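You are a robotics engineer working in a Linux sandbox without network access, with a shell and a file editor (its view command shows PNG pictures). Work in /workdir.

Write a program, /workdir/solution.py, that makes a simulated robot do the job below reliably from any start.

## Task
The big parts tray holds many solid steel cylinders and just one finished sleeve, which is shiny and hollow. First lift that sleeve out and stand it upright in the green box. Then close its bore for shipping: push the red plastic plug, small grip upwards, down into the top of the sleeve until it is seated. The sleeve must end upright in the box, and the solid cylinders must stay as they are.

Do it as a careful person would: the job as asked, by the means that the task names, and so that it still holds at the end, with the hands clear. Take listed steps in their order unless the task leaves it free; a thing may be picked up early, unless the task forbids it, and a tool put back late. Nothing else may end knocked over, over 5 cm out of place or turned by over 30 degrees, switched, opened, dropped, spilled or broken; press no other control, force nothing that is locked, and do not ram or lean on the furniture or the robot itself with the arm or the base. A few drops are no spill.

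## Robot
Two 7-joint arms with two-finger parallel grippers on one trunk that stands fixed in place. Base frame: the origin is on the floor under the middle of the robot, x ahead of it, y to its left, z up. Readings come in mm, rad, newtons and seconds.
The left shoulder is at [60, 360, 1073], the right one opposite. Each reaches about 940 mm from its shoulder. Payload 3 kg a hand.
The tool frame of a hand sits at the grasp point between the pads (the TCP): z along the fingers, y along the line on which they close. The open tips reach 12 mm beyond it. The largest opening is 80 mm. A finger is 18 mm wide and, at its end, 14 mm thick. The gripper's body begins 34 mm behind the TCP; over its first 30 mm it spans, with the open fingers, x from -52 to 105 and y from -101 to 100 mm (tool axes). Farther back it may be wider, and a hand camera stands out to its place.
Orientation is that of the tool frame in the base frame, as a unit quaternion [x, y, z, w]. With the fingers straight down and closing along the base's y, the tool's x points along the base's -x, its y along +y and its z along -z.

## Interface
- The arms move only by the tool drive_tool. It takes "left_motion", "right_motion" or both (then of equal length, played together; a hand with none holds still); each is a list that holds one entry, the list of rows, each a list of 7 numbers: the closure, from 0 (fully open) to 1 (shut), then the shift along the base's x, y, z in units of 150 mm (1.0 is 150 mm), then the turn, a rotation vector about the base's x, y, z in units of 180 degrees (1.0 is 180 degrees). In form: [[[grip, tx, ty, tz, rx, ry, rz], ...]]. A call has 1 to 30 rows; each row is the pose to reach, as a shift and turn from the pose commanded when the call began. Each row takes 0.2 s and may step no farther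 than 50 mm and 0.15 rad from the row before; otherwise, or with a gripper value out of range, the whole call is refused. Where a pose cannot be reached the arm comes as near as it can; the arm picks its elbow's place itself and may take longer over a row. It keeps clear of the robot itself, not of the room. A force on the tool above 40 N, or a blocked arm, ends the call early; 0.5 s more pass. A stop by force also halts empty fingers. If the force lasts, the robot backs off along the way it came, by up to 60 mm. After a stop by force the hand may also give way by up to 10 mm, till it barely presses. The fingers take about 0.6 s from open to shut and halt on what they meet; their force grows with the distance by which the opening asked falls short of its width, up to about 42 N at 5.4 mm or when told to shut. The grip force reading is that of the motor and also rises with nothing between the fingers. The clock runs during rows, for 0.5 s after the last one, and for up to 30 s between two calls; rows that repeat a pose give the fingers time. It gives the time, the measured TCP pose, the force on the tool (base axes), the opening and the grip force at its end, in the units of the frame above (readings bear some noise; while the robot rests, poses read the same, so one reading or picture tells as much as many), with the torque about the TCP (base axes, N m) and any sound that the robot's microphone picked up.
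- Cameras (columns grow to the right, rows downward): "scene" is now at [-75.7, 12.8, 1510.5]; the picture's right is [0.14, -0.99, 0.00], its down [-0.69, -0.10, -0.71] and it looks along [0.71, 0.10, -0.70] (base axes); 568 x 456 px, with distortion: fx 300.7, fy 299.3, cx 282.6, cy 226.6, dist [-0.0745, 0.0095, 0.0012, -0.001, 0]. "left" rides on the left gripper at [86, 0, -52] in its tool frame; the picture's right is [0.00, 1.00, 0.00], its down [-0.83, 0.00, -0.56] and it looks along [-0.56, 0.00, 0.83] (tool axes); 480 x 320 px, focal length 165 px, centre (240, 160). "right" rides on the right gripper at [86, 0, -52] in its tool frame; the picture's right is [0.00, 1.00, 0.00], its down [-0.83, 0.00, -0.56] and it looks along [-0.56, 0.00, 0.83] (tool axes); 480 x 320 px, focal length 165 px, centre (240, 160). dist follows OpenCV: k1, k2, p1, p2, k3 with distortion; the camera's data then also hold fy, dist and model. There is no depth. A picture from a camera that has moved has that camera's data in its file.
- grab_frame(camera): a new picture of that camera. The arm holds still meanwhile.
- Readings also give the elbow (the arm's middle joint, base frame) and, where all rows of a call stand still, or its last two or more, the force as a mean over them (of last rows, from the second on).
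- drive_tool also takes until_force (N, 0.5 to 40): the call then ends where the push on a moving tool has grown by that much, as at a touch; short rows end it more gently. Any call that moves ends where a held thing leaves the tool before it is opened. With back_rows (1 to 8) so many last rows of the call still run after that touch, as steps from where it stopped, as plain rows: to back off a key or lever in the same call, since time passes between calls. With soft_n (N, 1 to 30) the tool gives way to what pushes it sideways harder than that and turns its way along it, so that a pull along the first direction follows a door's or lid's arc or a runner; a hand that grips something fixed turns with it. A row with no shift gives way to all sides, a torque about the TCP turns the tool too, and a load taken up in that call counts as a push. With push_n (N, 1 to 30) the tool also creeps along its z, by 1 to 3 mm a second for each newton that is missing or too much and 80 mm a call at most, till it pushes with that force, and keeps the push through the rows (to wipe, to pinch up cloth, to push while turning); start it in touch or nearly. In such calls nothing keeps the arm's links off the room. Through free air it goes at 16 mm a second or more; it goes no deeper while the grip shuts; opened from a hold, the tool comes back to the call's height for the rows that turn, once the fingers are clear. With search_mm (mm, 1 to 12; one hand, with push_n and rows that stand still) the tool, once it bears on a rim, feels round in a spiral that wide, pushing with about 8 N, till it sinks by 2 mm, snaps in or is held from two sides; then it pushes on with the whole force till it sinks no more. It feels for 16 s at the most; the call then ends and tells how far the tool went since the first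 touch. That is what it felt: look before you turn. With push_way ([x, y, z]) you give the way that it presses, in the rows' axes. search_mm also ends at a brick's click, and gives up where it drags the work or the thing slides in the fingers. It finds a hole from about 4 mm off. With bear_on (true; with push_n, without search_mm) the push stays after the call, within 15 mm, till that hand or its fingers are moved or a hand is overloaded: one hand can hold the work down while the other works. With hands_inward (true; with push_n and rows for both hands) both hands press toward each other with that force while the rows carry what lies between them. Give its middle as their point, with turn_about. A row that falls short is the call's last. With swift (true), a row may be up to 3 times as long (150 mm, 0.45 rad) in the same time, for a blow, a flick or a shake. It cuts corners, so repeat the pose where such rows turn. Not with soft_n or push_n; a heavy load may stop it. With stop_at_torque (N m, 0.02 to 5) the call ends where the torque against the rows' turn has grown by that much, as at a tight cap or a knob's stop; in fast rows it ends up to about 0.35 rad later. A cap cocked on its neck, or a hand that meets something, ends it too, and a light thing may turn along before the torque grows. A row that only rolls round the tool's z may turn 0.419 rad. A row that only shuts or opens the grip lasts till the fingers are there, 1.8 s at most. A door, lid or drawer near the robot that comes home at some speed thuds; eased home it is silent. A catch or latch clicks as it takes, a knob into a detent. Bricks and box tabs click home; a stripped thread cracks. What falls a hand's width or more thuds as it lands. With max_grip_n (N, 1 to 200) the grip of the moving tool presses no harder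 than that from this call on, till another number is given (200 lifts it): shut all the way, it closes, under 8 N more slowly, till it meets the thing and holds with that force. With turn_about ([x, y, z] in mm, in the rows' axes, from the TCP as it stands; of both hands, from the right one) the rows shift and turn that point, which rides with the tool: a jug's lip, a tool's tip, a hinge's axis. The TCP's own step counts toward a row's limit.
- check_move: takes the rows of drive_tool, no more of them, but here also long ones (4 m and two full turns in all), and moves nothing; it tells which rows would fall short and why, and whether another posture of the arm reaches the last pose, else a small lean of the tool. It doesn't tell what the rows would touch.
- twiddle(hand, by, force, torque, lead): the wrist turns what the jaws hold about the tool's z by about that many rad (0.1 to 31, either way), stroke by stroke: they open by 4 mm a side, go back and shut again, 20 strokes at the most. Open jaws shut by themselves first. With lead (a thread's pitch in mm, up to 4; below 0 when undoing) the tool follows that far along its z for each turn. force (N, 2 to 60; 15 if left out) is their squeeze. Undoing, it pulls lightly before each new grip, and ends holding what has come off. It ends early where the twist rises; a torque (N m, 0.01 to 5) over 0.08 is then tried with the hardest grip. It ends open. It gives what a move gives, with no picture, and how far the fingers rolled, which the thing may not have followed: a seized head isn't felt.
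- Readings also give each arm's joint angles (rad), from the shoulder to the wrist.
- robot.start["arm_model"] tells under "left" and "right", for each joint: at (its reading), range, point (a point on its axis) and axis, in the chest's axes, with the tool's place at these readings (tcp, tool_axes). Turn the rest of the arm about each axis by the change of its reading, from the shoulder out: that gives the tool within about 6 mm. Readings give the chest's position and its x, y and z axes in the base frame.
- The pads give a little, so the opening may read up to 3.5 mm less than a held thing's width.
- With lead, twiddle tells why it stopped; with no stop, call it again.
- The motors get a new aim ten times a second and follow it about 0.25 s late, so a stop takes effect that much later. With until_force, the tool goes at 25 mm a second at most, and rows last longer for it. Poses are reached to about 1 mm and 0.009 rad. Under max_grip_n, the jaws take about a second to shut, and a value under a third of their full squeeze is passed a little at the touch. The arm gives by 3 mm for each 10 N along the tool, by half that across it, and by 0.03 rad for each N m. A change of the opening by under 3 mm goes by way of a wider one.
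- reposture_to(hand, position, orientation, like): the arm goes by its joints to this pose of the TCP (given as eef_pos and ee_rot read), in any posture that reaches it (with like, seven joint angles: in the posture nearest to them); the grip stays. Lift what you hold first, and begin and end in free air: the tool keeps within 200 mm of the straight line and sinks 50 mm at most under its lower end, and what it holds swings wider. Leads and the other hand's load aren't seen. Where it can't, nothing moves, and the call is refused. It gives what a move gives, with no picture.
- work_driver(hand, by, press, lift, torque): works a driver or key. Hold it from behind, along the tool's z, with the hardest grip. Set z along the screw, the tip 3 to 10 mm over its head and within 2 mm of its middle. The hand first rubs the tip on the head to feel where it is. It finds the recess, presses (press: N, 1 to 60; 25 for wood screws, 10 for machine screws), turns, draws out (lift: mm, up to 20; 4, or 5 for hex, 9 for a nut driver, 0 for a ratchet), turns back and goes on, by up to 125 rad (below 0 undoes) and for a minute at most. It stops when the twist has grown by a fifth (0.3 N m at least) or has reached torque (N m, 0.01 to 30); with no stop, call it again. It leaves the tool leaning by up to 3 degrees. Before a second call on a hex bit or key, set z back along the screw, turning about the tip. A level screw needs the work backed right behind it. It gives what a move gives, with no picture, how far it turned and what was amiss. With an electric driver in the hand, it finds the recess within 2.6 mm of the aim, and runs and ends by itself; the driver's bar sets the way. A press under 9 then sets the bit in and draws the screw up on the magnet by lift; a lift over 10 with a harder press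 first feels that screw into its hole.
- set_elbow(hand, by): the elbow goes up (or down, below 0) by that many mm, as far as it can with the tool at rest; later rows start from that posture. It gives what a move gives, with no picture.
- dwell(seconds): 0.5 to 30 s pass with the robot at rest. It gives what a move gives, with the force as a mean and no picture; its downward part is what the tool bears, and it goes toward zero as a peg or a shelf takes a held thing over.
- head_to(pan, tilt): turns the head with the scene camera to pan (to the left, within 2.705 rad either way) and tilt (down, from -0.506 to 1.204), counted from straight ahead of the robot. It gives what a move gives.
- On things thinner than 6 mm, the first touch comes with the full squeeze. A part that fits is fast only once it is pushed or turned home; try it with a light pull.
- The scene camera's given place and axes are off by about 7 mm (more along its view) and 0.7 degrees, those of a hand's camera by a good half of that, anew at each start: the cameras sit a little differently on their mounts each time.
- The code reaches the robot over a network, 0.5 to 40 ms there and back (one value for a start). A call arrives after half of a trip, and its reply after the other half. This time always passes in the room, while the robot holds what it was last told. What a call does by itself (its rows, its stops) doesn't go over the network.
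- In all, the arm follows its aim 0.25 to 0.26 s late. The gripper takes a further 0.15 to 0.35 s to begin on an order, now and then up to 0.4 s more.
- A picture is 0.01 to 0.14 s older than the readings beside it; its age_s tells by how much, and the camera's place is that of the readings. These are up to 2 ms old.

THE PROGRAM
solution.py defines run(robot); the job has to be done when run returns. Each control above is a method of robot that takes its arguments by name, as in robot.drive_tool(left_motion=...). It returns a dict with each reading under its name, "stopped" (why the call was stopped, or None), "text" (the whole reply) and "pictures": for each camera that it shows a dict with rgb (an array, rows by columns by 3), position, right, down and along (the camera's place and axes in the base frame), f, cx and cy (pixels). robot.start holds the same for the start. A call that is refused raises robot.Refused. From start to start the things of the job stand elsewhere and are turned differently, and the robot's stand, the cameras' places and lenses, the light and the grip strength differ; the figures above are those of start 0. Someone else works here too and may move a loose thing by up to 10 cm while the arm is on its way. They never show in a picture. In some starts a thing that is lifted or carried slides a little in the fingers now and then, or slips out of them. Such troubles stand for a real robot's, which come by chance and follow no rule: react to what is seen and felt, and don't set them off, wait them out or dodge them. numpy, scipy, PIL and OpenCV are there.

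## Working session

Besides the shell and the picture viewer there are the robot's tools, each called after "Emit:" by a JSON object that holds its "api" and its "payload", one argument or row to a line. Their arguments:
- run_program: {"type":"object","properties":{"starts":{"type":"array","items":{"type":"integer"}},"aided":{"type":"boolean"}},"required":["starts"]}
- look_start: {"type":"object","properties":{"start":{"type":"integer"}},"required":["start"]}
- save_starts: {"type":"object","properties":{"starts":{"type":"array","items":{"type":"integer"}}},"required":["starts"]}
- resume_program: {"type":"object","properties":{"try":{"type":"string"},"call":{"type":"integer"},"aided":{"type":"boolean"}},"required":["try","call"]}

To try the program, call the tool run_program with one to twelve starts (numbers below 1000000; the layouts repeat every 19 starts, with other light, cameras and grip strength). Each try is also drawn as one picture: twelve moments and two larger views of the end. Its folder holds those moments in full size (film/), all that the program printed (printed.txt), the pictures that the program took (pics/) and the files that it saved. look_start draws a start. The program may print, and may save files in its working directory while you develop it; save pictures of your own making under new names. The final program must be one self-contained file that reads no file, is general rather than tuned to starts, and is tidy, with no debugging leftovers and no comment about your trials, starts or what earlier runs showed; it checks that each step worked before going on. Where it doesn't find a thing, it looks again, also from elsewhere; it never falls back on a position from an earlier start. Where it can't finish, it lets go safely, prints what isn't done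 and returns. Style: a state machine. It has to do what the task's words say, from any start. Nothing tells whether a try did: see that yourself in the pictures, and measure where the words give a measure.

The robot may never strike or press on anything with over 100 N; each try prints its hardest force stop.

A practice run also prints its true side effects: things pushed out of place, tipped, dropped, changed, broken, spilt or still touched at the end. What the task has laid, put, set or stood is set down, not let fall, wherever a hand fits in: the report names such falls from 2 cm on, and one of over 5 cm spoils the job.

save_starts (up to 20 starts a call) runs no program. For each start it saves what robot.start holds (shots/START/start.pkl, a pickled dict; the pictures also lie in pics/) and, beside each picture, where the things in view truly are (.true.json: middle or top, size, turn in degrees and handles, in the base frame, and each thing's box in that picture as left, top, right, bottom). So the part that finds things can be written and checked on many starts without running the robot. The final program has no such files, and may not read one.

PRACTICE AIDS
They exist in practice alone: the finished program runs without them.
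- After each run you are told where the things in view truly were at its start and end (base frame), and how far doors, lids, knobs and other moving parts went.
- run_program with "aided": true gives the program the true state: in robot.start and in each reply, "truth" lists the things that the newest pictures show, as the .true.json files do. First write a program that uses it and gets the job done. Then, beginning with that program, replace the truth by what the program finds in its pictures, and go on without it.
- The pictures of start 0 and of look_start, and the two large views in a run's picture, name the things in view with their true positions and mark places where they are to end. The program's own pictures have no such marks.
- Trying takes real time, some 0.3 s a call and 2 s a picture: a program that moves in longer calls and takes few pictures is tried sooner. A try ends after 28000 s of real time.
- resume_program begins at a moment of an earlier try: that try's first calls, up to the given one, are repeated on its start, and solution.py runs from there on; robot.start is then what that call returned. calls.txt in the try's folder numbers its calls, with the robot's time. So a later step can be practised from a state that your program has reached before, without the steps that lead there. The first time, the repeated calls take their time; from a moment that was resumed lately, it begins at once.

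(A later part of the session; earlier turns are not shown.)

Emit:
{"api": "run_program", "payload": {
  "starts": [1000,1001,1002,1003,1004,1005,1006,1007,1008,1009,1010,1011]
}}

```text
start 1000: the program ran to its end; ended at 98 s after 64 calls; force stops 0; side effects: none; picture: runs/032_start1000/film.png
truly, at the start (base frame, mm): turned sleeve middle [784.0, -214.0, 769.0], turned -123.0 degrees; pass box top [613.0, 250.0, 739.0], turned 31.0 degrees; bore plug middle [435.0, 140.0, 753.0], turned -153.0 degrees; sleeve bore top [784.0, -214.0, 780.0], turned 153.0 degrees; parts box middle [613.0, 250.0, 762.0], turned 31.0 degrees; steel blank middle [767.0, 277.0, 765.0], turned -68.0 degrees; steel blank middle [767.0, 169.0, 765.0], turned 123.0 degrees; steel blank middle [766.0, 98.0, 765.0], turned 153.0 degrees; steel blank middle [874.0, 277.0, 765.0], turned -100.0 degrees; steel blank middle [767.0, -79.0, 765.0], turned 84.0 degrees; steel blank middle [874.0, 168.0, 765.0], turned -58.0 degrees; steel blank middle [766.0, -11.0, 765.0], turned -166.0 degrees
truly, at the end (base frame, mm): turned sleeve middle [614.0, 252.0, 768.0], turned -76.0 degrees; pass box top [613.0, 250.0, 739.0], turned 31.0 degrees; bore plug middle [614.0, 252.0, 797.0], turned -150.0 degrees; sleeve bore top [614.0, 252.0, 779.0], turned -159.0 degrees; parts box middle [613.0, 250.0, 762.0], turned 31.0 degrees; parts scale tare button middle [749.0, 575.0, 754.0], slid to -0.0 (shut 0.0, open 2.0); steel blank middle [767.0, 277.0, 765.0], turned -68.0 degrees
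truly, parts that move: parts scale tare button slides from 0 (shut) to 2 (open) mm: -0 at the start, -0 to -0 on the way, -0 at the end

start 1001: the program ran to its end; ended at 115 s after 69 calls; force stops 0; side effects: none; picture: runs/032_start1001/film.png
truly, at the start (base frame, mm): turned sleeve middle [685.0, -341.0, 764.0], turned -54.0 degrees; pass box top [452.0, 84.0, 739.0], turned -102.0 degrees; bore plug middle [526.0, 267.0, 753.0], turned 62.0 degrees; sleeve bore top [685.0, -341.0, 775.0], turned -137.0 degrees; steel blank middle [667.0, 169.0, 765.0], turned 123.0 degrees; steel blank middle [841.0, -367.0, 765.0], turned -89.0 degrees; steel blank middle [667.0, 277.0, 765.0], turned -68.0 degrees; steel blank middle [666.0, 99.0, 765.0], turned 153.0 degrees; steel blank middle [841.0, -438.0, 765.0], turned -33.0 degrees; parts box middle [452.0, 84.0, 762.0], turned -102.0 degrees; steel blank middle [841.0, -260.0, 765.0], turned 130.0 degrees; steel blank middle [667.0, -79.0, 765.0], turned 84.0 degrees; steel blank middle [841.0, -546.0, 765.0], turned -109.0 degrees; steel blank middle [774.0, 168.0, 765.0], turned -58.0 degrees; steel blank middle [666.0, -11.0, 765.0], turned -166.0 degrees; steel blank middle [774.0, 277.0, 765.0], turned -100.0 degrees
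truly, at the end (base frame, mm): turned sleeve middle [457.0, 83.0, 768.0], turned -52.0 degrees; pass box top [452.0, 84.0, 739.0], turned -102.0 degrees; bore plug middle [458.0, 83.0, 797.0], turned 63.0 degrees; sleeve bore top [457.0, 83.0, 779.0], turned -135.0 degrees; steel blank middle [667.0, 277.0, 765.0], turned -68.0 degrees; parts scale middle [735.0, 630.0, 744.0], turned -90.0 degrees; steel blank middle [774.0, 277.0, 765.0], turned -100.0 degrees; steel blank middle [841.0, -367.0, 765.0], turned -89.0 degrees; steel blank middle [841.0, -438.0, 765.0], turned -33.0 degrees; steel blank middle [667.0, 169.0, 765.0], turned 123.0 degrees
truly, parts that move: parts scale tare button slides from 0 (shut) to 2 (open) mm: -0 at the start, -0 to -0 on the way, -0 at the end

start 1002: the program ran to its end; ended at 104 s after 60 calls; force stops 0; side effects: none; picture: runs/032_start1002/film.png
truly, at the start (base frame, mm): turned sleeve middle [691.0, -422.0, 769.0], turned 86.0 degrees; pass box top [565.0, 56.0, 739.0], turned -97.0 degrees; bore plug middle [416.0, 134.0, 753.0], turned 82.0 degrees; sleeve bore top [691.0, -422.0, 780.0], turned 3.0 degrees; parts box middle [565.0, 56.0, 762.0], turned -97.0 degrees; steel blank middle [716.0, 49.0, 765.0], turned 153.0 degrees; steel blank middle [717.0, 119.0, 765.0], turned 123.0 degrees; steel blank middle [716.0, -60.0, 765.0], turned -166.0 degrees
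truly, at the end (base frame, mm): turned sleeve middle [558.0, 54.0, 768.0], turned 87.0 degrees; pass box top [565.0, 56.0, 739.0], turned -97.0 degrees; bore plug middle [558.0, 54.0, 797.0], turned 83.0 degrees; sleeve bore top [558.0, 54.0, 779.0], turned 3.0 degrees; parts scale middle [785.0, 580.0, 744.0], turned -90.0 degrees; steel blank middle [717.0, 227.0, 765.0], turned -68.0 degrees; steel blank middle [717.0, -129.0, 765.0], turned 84.0 degrees; setting master middle [710.0, 760.0, 765.0], turned -180.0 degrees
truly, parts that move: parts scale tare button slides from 0 (shut) to 2 (open) mm: -0 at the start, -0 to -0 on the way, -0 at the end

start 1003: the program ran to its end; ended at 204 s after 113 calls; force stops 0; side effects: none; picture: runs/032_start1003/film.png
truly, at the start (base frame, mm): turned sleeve middle [749.0, -262.0, 764.0], turned -66.0 degrees; pass box top [485.0, 95.0, 739.0], turned 95.0 degrees; bore plug middle [493.0, 267.0, 753.0], turned -71.0 degrees; sleeve bore top [749.0, -262.0, 775.0], turned -150.0 degrees; steel blank middle [717.0, 169.0, 765.0], turned 123.0 degrees; steel blank middle [717.0, 277.0, 765.0], turned -68.0 degrees; steel blank middle [716.0, 99.0, 765.0], turned 153.0 degrees; parts box middle [485.0, 95.0, 762.0], turned 95.0 degrees; steel blank middle [824.0, 169.0, 765.0], turned -58.0 degrees; steel blank middle [824.0, 278.0, 765.0], turned -100.0 degrees; steel blank middle [825.0, 99.0, 765.0], turned -33.0 degrees; steel blank middle [716.0, -10.0, 765.0], turned -166.0 degrees; steel blank middle [890.0, 170.0, 765.0], turned 119.0 degrees; steel blank middle [890.0, 276.0, 765.0], turned 49.0 degrees; steel blank middle [891.0, 99.0, 765.0], turned -144.0 degrees;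 steel blank middle [825.0, -10.0, 765.0], turned 91.0 degrees
truly, at the end (base frame, mm): turned sleeve middle [488.0, 95.0, 768.0], turned -105.0 degrees; pass box top [485.0, 95.0, 739.0], turned 95.0 degrees; bore plug middle [488.0, 94.0, 797.0], turned -68.0 degrees; sleeve bore top [488.0, 95.0, 779.0], turned 172.0 degrees; steel blank middle [717.0, 277.0, 765.0], turned -68.0 degrees; parts scale middle [785.0, 630.0, 744.0], turned -90.0 degrees
truly, parts that move: parts scale tare button slides from 0 (shut) to 2 (open) mm: -0 at the start, -0 to -0 on the way, -0 at the end

start 1004: the program ran to its end; ended at 95 s after 57 calls; force stops 0; side effects: none; picture: runs/032_start1004/film.png
truly, at the start (base frame, mm): turned sleeve middle [773.0, -209.0, 769.0], turned -141.0 degrees; pass box top [458.0, 23.0, 739.0], turned 59.0 degrees; bore plug middle [478.0, 421.0, 753.0], turned -108.0 degrees; sleeve bore top [773.0, -209.0, 780.0], turned 136.0 degrees; steel blank middle [717.0, -79.0, 765.0], turned 84.0 degrees; steel blank middle [716.0, -11.0, 765.0], turned -166.0 degrees; steel blank middle [825.0, -81.0, 765.0], turned 173.0 degrees; steel blank middle [717.0, 277.0, 765.0], turned -68.0 degrees; steel blank middle [717.0, 169.0, 765.0], turned 123.0 degrees; steel blank middle [892.0, -189.0, 765.0], turned 5.0 degrees; parts box middle [458.0, 23.0, 762.0], turned 59.0 degrees; steel blank middle [716.0, 99.0, 765.0], turned 153.0 degrees; steel blank middle [825.0, -10.0, 765.0], turned 91.0 degrees; steel blank middle [891.0, -260.0, 765.0], turned 130.0 degrees; steel blank middle [891.0, -80.0, 765.0], turned -32.0 degrees; steel blank middle [891.0, -367.0, 765.0], turned -89.0 degrees
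truly, at the end (base frame, mm): turned sleeve middle [460.0, 22.0, 768.0], turned -141.0 degrees; pass box top [458.0, 23.0, 739.0], turned 59.0 degrees; bore plug middle [461.0, 22.0, 797.0], turned -108.0 degrees; sleeve bore top [460.0, 22.0, 779.0], turned 136.0 degrees; steel blank middle [717.0, 277.0, 765.0], turned -68.0 degrees; parts scale middle [785.0, 630.0, 744.0], turned -90.0 degrees
truly, parts that move: parts scale tare button slides from 0 (shut) to 2 (open) mm: -0 at the start, -0 to -0 on the way, -0 at the end

start 1005: the program ran to its end; ended at 96 s after 57 calls; force stops 0; side effects: none; picture: runs/032_start1005/film.png
truly, at the start (base frame, mm): turned sleeve middle [873.0, -198.0, 764.0], turned 124.0 degrees; pass box top [583.0, 131.0, 739.0], turned -58.0 degrees; bore plug middle [518.0, 377.0, 753.0], turned 58.0 degrees; sleeve bore top [873.0, -198.0, 775.0], turned 41.0 degrees; steel blank middle [767.0, 227.0, 765.0], turned -68.0 degrees; parts box middle [583.0, 131.0, 762.0], turned -58.0 degrees; steel blank middle [767.0, 119.0, 765.0], turned 123.0 degrees; parts scale tare button middle [749.0, 525.0, 754.0], slid to -0.0 (shut 0.0, open 2.0); steel blank middle [874.0, 227.0, 765.0], turned -100.0 degrees; steel blank middle [766.0, 48.0, 765.0], turned 153.0 degrees; steel blank middle [874.0, 118.0, 765.0], turned -58.0 degrees; steel blank middle [940.0, 226.0, 765.0], turned 49.0 degrees; steel blank middle [875.0, 49.0, 765.0], turned -33.0 degrees; parts scale middle [835.0, 580.0, 744.0], turned -90.0 degrees
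truly, at the end (base frame, mm): turned sleeve middle [591.0, 132.0, 768.0], turned 109.0 degrees; pass box top [583.0, 131.0, 739.0], turned -58.0 degrees; bore plug middle [590.0, 132.0, 797.0], turned 58.0 degrees; sleeve bore top [591.0, 132.0, 779.0], turned 26.0 degrees
truly, parts that move: parts scale tare button slides from 0 (shut) to 2 (open) mm: -0 at the start, -0 to -0 on the way, -0 at the end

start 1006: the program ran to its end; ended at 94 s after 58 calls; force stops 0; side effects: none; picture: runs/032_start1006/film.png
truly, at the start (base frame, mm): turned sleeve middle [792.0, -361.0, 764.0], turned 58.0 degrees; pass box top [631.0, 133.0, 739.0], turned 119.0 degrees; bore plug middle [479.0, 172.0, 753.0], turned 52.0 degrees; sleeve bore top [792.0, -361.0, 775.0], turned -25.0 degrees; parts box middle [631.0, 133.0, 762.0], turned 119.0 degrees; steel blank middle [766.0, 98.0, 765.0], turned 153.0 degrees; steel blank middle [767.0, 169.0, 765.0], turned 123.0 degrees; steel blank middle [766.0, -11.0, 765.0], turned -166.0 degrees; steel blank middle [767.0, 277.0, 765.0], turned -68.0 degrees; steel blank middle [875.0, 99.0, 765.0], turned -33.0 degrees; steel blank middle [874.0, 168.0, 765.0], turned -58.0 degrees; steel blank middle [767.0, -79.0, 765.0], turned 84.0 degrees; steel blank middle [875.0, -10.0, 765.0], turned 91.0 degrees; steel blank middle [874.0, 277.0, 765.0], turned -100.0 degrees; steel blank middle [941.0, 99.0, 765.0], turned -144.0 degrees; steel blank middle [940.0, 169.0, 765.0], turned 119.0 degrees
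truly, at the end (base frame, mm): turned sleeve middle [634.0, 132.0, 768.0], turned 58.0 degrees; pass box top [631.0, 133.0, 739.0], turned 119.0 degrees; bore plug middle [635.0, 133.0, 797.0], turned 50.0 degrees; sleeve bore top [634.0, 132.0, 779.0], turned -25.0 degrees; steel blank middle [767.0, 277.0, 765.0], turned -68.0 degrees
truly, parts that move: parts scale tare button slides from 0 (shut) to 2 (open) mm: -0 at the start, -0 to -0 on the way, -0 at the end

start 1007: the program ran to its end; ended at 93 s after 58 calls; force stops 0; side effects: none; picture: runs/032_start1007/film.png
truly, at the start (base frame, mm): turned sleeve middle [690.0, -233.0, 769.0], turned -88.0 degrees; pass box top [529.0, 46.0, 739.0], turned 106.0 degrees; bore plug middle [351.0, 190.0, 753.0], turned 3.0 degrees; sleeve bore top [690.0, -233.0, 780.0], turned -172.0 degrees; steel blank middle [667.0, 169.0, 765.0], turned 123.0 degrees; steel blank middle [666.0, 99.0, 765.0], turned 153.0 degrees; steel blank middle [774.0, 168.0, 765.0], turned -58.0 degrees; steel blank middle [667.0, 277.0, 765.0], turned -68.0 degrees; steel blank middle [775.0, 99.0, 765.0], turned -33.0 degrees; steel blank middle [774.0, 277.0, 765.0], turned -100.0 degrees; steel blank middle [666.0, -11.0, 765.0], turned -166.0 degrees; steel blank middle [840.0, 169.0, 765.0], turned 119.0 degrees; steel blank middle [841.0, 99.0, 765.0], turned -144.0 degrees; parts box middle [529.0, 46.0, 762.0], turned 106.0 degrees; steel blank middle [775.0, -10.0, 765.0], turned 91.0 degrees; steel blank middle [840.0, 276.0, 765.0], turned 49.0 degrees
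truly, at the end (base frame, mm): turned sleeve middle [531.0, 45.0, 768.0], turned -88.0 degrees; pass box top [529.0, 46.0, 739.0], turned 106.0 degrees; bore plug middle [531.0, 45.0, 797.0], turned 4.0 degrees; sleeve bore top [531.0, 45.0, 779.0], turned -172.0 degrees; steel blank middle [667.0, 277.0, 765.0], turned -68.0 degrees; parts scale middle [735.0, 630.0, 744.0], turned -90.0 degrees; steel blank middle [774.0, 277.0, 765.0], turned -100.0 degrees
truly, parts that move: parts scale tare button slides from 0 (shut) to 2 (open) mm: -0 at the start, -0 to -0 on the way, -0 at the end

start 1008: the program ran to its end; ended at 91 s after 55 calls; force stops 0; side effects: none; picture: runs/032_start1008/film.png
truly, at the start (base frame, mm): turned sleeve middle [776.0, -413.0, 764.0], turned -23.0 degrees; pass box top [592.0, -44.0, 739.0], turned -10.0 degrees; bore plug middle [508.0, 93.0, 753.0], turned -90.0 degrees; sleeve bore top [776.0, -413.0, 775.0], turned -106.0 degrees; parts box middle [592.0, -44.0, 762.0], turned -10.0 degrees; steel blank middle [716.0, 49.0, 765.0], turned 153.0 degrees; steel blank middle [717.0, 119.0, 765.0], turned 123.0 degrees; steel blank middle [716.0, -61.0, 765.0], turned -166.0 degrees; steel blank middle [717.0, 227.0, 765.0], turned -68.0 degrees; steel blank middle [717.0, -129.0, 765.0], turned 84.0 degrees; steel blank middle [825.0, 49.0, 765.0], turned -33.0 degrees; steel blank middle [824.0, 118.0, 765.0], turned -58.0 degrees; steel blank middle [891.0, -417.0, 765.0], turned -89.0 degrees; steel blank middle [891.0, -310.0, 765.0], turned 130.0 degrees; steel blank middle [825.0, -60.0, 765.0], turned 91.0 degrees; steel blank middle [825.0, -131.0, 765.0], turned 173.0 degrees
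truly, at the end (base frame, mm): turned sleeve middle [594.0, -45.0, 768.0], turned -23.0 degrees; pass box top [592.0, -44.0, 739.0], turned -10.0 degrees; bore plug middle [595.0, -44.0, 797.0], turned -90.0 degrees; sleeve bore top [594.0, -45.0, 779.0], turned -106.0 degrees; parts scale tare button middle [699.0, 525.0, 754.0], slid to -0.0 (shut 0.0, open 2.0); parts scale middle [785.0, 580.0, 744.0], turned -90.0 degrees; steel blank middle [717.0, 227.0, 765.0], turned -68.0 degrees; steel blank middle [717.0, -129.0, 765.0], turned 84.0 degrees
truly, parts that move: parts scale tare button slides from 0 (shut) to 2 (open) mm: -0 at the start, -0 to -0 on the way, -0 at the end

start 1009: the program ran to its end; ended at 91 s after 55 calls; force stops 0; side effects: none; picture: runs/032_start1009/film.png
truly, at the start (base frame, mm): turned sleeve middle [647.0, -375.0, 769.0], turned 153.0 degrees; pass box top [502.0, 143.0, 739.0], turned -68.0 degrees; bore plug middle [380.0, 322.0, 753.0], turned 10.0 degrees; sleeve bore top [647.0, -375.0, 780.0], turned 69.0 degrees; steel blank middle [666.0, 99.0, 765.0], turned 153.0 degrees; steel blank middle [667.0, 169.0, 765.0], turned 123.0 degrees; parts box middle [502.0, 143.0, 762.0], turned -68.0 degrees; steel blank middle [667.0, -79.0, 765.0], turned 84.0 degrees; steel blank middle [666.0, -11.0, 765.0], turned -166.0 degrees; steel blank middle [667.0, 277.0, 765.0], turned -68.0 degrees; steel blank middle [775.0, 99.0, 765.0], turned -33.0 degrees; steel blank middle [774.0, 168.0, 765.0], turned -58.0 degrees; steel blank middle [775.0, -10.0, 765.0], turned 91.0 degrees; steel blank middle [774.0, 277.0, 765.0], turned -100.0 degrees; steel blank middle [775.0, -81.0, 765.0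], turned 173.0 degrees; steel blank middle [841.0, 99.0, 765.0], turned -144.0 degrees
truly, at the end (base frame, mm): turned sleeve middle [505.0, 144.0, 768.0], turned 153.0 degrees; pass box top [502.0, 143.0, 739.0], turned -68.0 degrees; bore plug middle [505.0, 144.0, 797.0], turned 9.0 degrees; sleeve bore top [505.0, 144.0, 779.0], turned 70.0 degrees; steel blank middle [667.0, 277.0, 765.0], turned -68.0 degrees; parts scale middle [735.0, 630.0, 744.0], turned -90.0 degrees; parts box middle [502.0, 143.0, 762.0], turned -68.0 degrees; steel blank middle [774.0, 277.0, 765.0], turned -100.0 degrees; steel blank middle [841.0, -367.0, 765.0], turned -89.0 degrees; steel blank middle [841.0, -438.0, 765.0], turned -33.0 degrees; steel blank middle [667.0, 169.0, 765.0], turned 123.0 degrees
truly, parts that move: parts scale tare button slides from 0 (shut) to 2 (open) mm: -0 at the start, -0 to -0 on the way, -0 at the end

start 1010: the program ran to its end; ended at 184 s after 109 calls; force stops 0; side effects: none; picture: runs/032_start1010/film.png
truly, at the start (base frame, mm): turned sleeve middle [749.0, -317.0, 764.0], turned 156.0 degrees; pass box top [472.0, 113.0, 739.0], turned -138.0 degrees; bore plug middle [581.0, 289.0, 753.0], turned -2.0 degrees; sleeve bore top [749.0, -317.0, 775.0], turned 72.0 degrees; steel blank middle [667.0, 219.0, 765.0], turned 123.0 degrees; steel blank middle [666.0, 149.0, 765.0], turned 153.0 degrees; steel blank middle [667.0, 327.0, 765.0], turned -68.0 degrees; parts box middle [472.0, 113.0, 762.0], turned -138.0 degrees; steel blank middle [666.0, 39.0, 765.0], turned -166.0 degrees; steel blank middle [775.0, 218.0, 765.0], turned -58.0 degrees; steel blank middle [775.0, 149.0,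 765.0], turned -33.0 degrees; steel blank middle [667.0, -29.0, 765.0], turned 84.0 degrees; steel blank middle [841.0, -317.0, 765.0], turned -89.0 degrees; steel blank middle [841.0, -210.0, 765.0], turned 130.0 degrees; steel blank middle [774.0, 327.0, 765.0], turned -100.0 degrees; steel blank middle [842.0, -388.0, 765.0], turned -33.0 degrees
truly, at the end (base frame, mm): turned sleeve middle [475.0, 112.0, 768.0], turned -32.0 degrees; pass box top [472.0, 113.0, 739.0], turned -138.0 degrees; bore plug middle [475.0, 111.0, 797.0], turned -4.0 degrees; sleeve bore top [475.0, 112.0, 779.0], turned -115.0 degrees; steel blank middle [667.0, 327.0, 765.0], turned -68.0 degrees; steel blank middle [667.0, 219.0, 765.0], turned 123.0 degrees; steel blank middle [774.0, 327.0, 765.0], turned -100.0 degrees; parts scale middle [735.0, 680.0, 744.0], turned -90.0 degrees; steel blank middle [842.0, -388.0, 765.0], turned -33.0 degrees
truly, parts that move: parts scale tare button slides from 0 (shut) to 2 (open) mm: -0 at the start, -0 to -0 on the way, -0 at the end

start 1011: the program ran to its end; ended at 96 s after 59 calls; force stops 0; side effects: none; picture: runs/032_start1011/film.png
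truly, at the start (base frame, mm): turned sleeve middle [673.0, -368.0, 764.0], turned 117.0 degrees; pass box top [374.0, 41.0, 739.0], turned 151.0 degrees; bore plug middle [400.0, 226.0, 753.0], turned 168.0 degrees; sleeve bore top [673.0, -368.0, 775.0], turned 34.0 degrees; steel blank middle [667.0, 119.0, 765.0], turned 123.0 degrees; steel blank middle [666.0, 49.0, 765.0], turned 153.0 degrees; steel blank middle [667.0, 227.0, 765.0], turned -68.0 degrees; steel blank middle [774.0, 119.0, 765.0], turned -58.0 degrees; steel blank middle [775.0, 49.0, 765.0], turned -33.0 degrees; steel blank middle [774.0, 228.0, 765.0], turned -100.0 degrees; steel blank middle [840.0, 120.0, 765.0], turned 119.0 degrees; steel blank middle [666.0, -60.0, 765.0], turned -166.0 degrees; steel blank middle [841.0, 49.0, 765.0], turned -144.0 degrees; steel blank middle [840.0, 226.0, 765.0], turned 49.0 degrees; steel blank middle [775.0, -60.0, 765.0], turned 91.0 degrees; steel blank middle [840.0, -59.0, 765.0], turned 159.0 degrees
truly, at the end (base frame, mm): turned sleeve middle [377.0, 40.0, 768.0], turned 117.0 degrees; pass box top [374.0, 41.0, 739.0], turned 151.0 degrees; bore plug middle [377.0, 40.0, 797.0], turned 171.0 degrees; sleeve bore top [377.0, 40.0, 779.0], turned 33.0 degrees; parts scale middle [735.0, 580.0, 744.0], turned -90.0 degrees; steel blank middle [667.0, 227.0, 765.0], turned -68.0 degrees; steel blank middle [667.0, -129.0, 765.0], turned 84.0 degrees; setting master middle [660.0, 760.0, 765.0], turned -180.0 degrees; steel blank middle [841.0, -417.0, 765.0], turned -89.0 degrees
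truly, parts that move: parts scale tare button slides from 0 (shut) to 2 (open) mm: -0 at the start, -0 to -0 on the way, -0 at the end
```

View /workdir/runs/032_start1010/film.png

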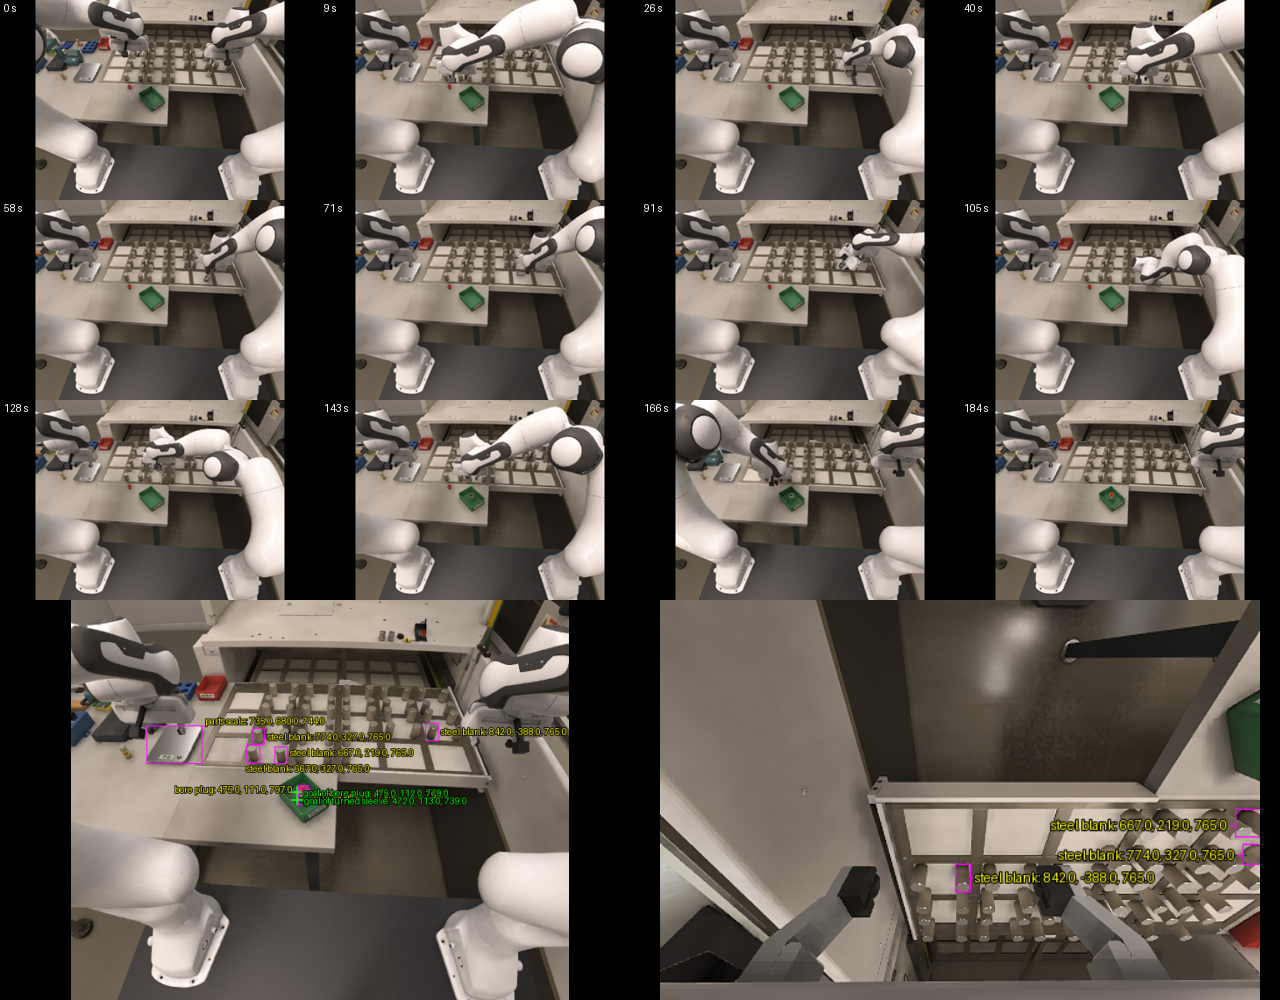

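```bash
cd /workdir; cat runs/032*/printed.txt; ls runs/032_start1003; head -5 runs/032_start1003/calls.txt; python - <<'E'
import glob
from PIL import Image,ImageDraw
runs=sorted(glob.glob('runs/032_*'))
o=Image.new('RGB',(4*360,3*300))
for k,r in enumerate(runs):
    p=sorted(f for f in glob.glob(r+'/pics/*.png') if 'scene' not in f)[-1]
    im=Image.open(p).crop((150,0,330,150)).resize((360,300),Image.LANCZOS);ImageDraw.Draw(im).text((4,4),r[-4:],fill='yellow')
    o.paste(im,(k%4*360,k//4*300))
o.save('/tmp/ends.png')
E
```

```text
calls.txt
film
film.png
pics
printed.txt
solution.py
1 3.2 s drive_tool
2 3.2 s grab_frame
3 6.2 s drive_tool
4 6.3 s grab_frame
5 9.2 s drive_tool
```

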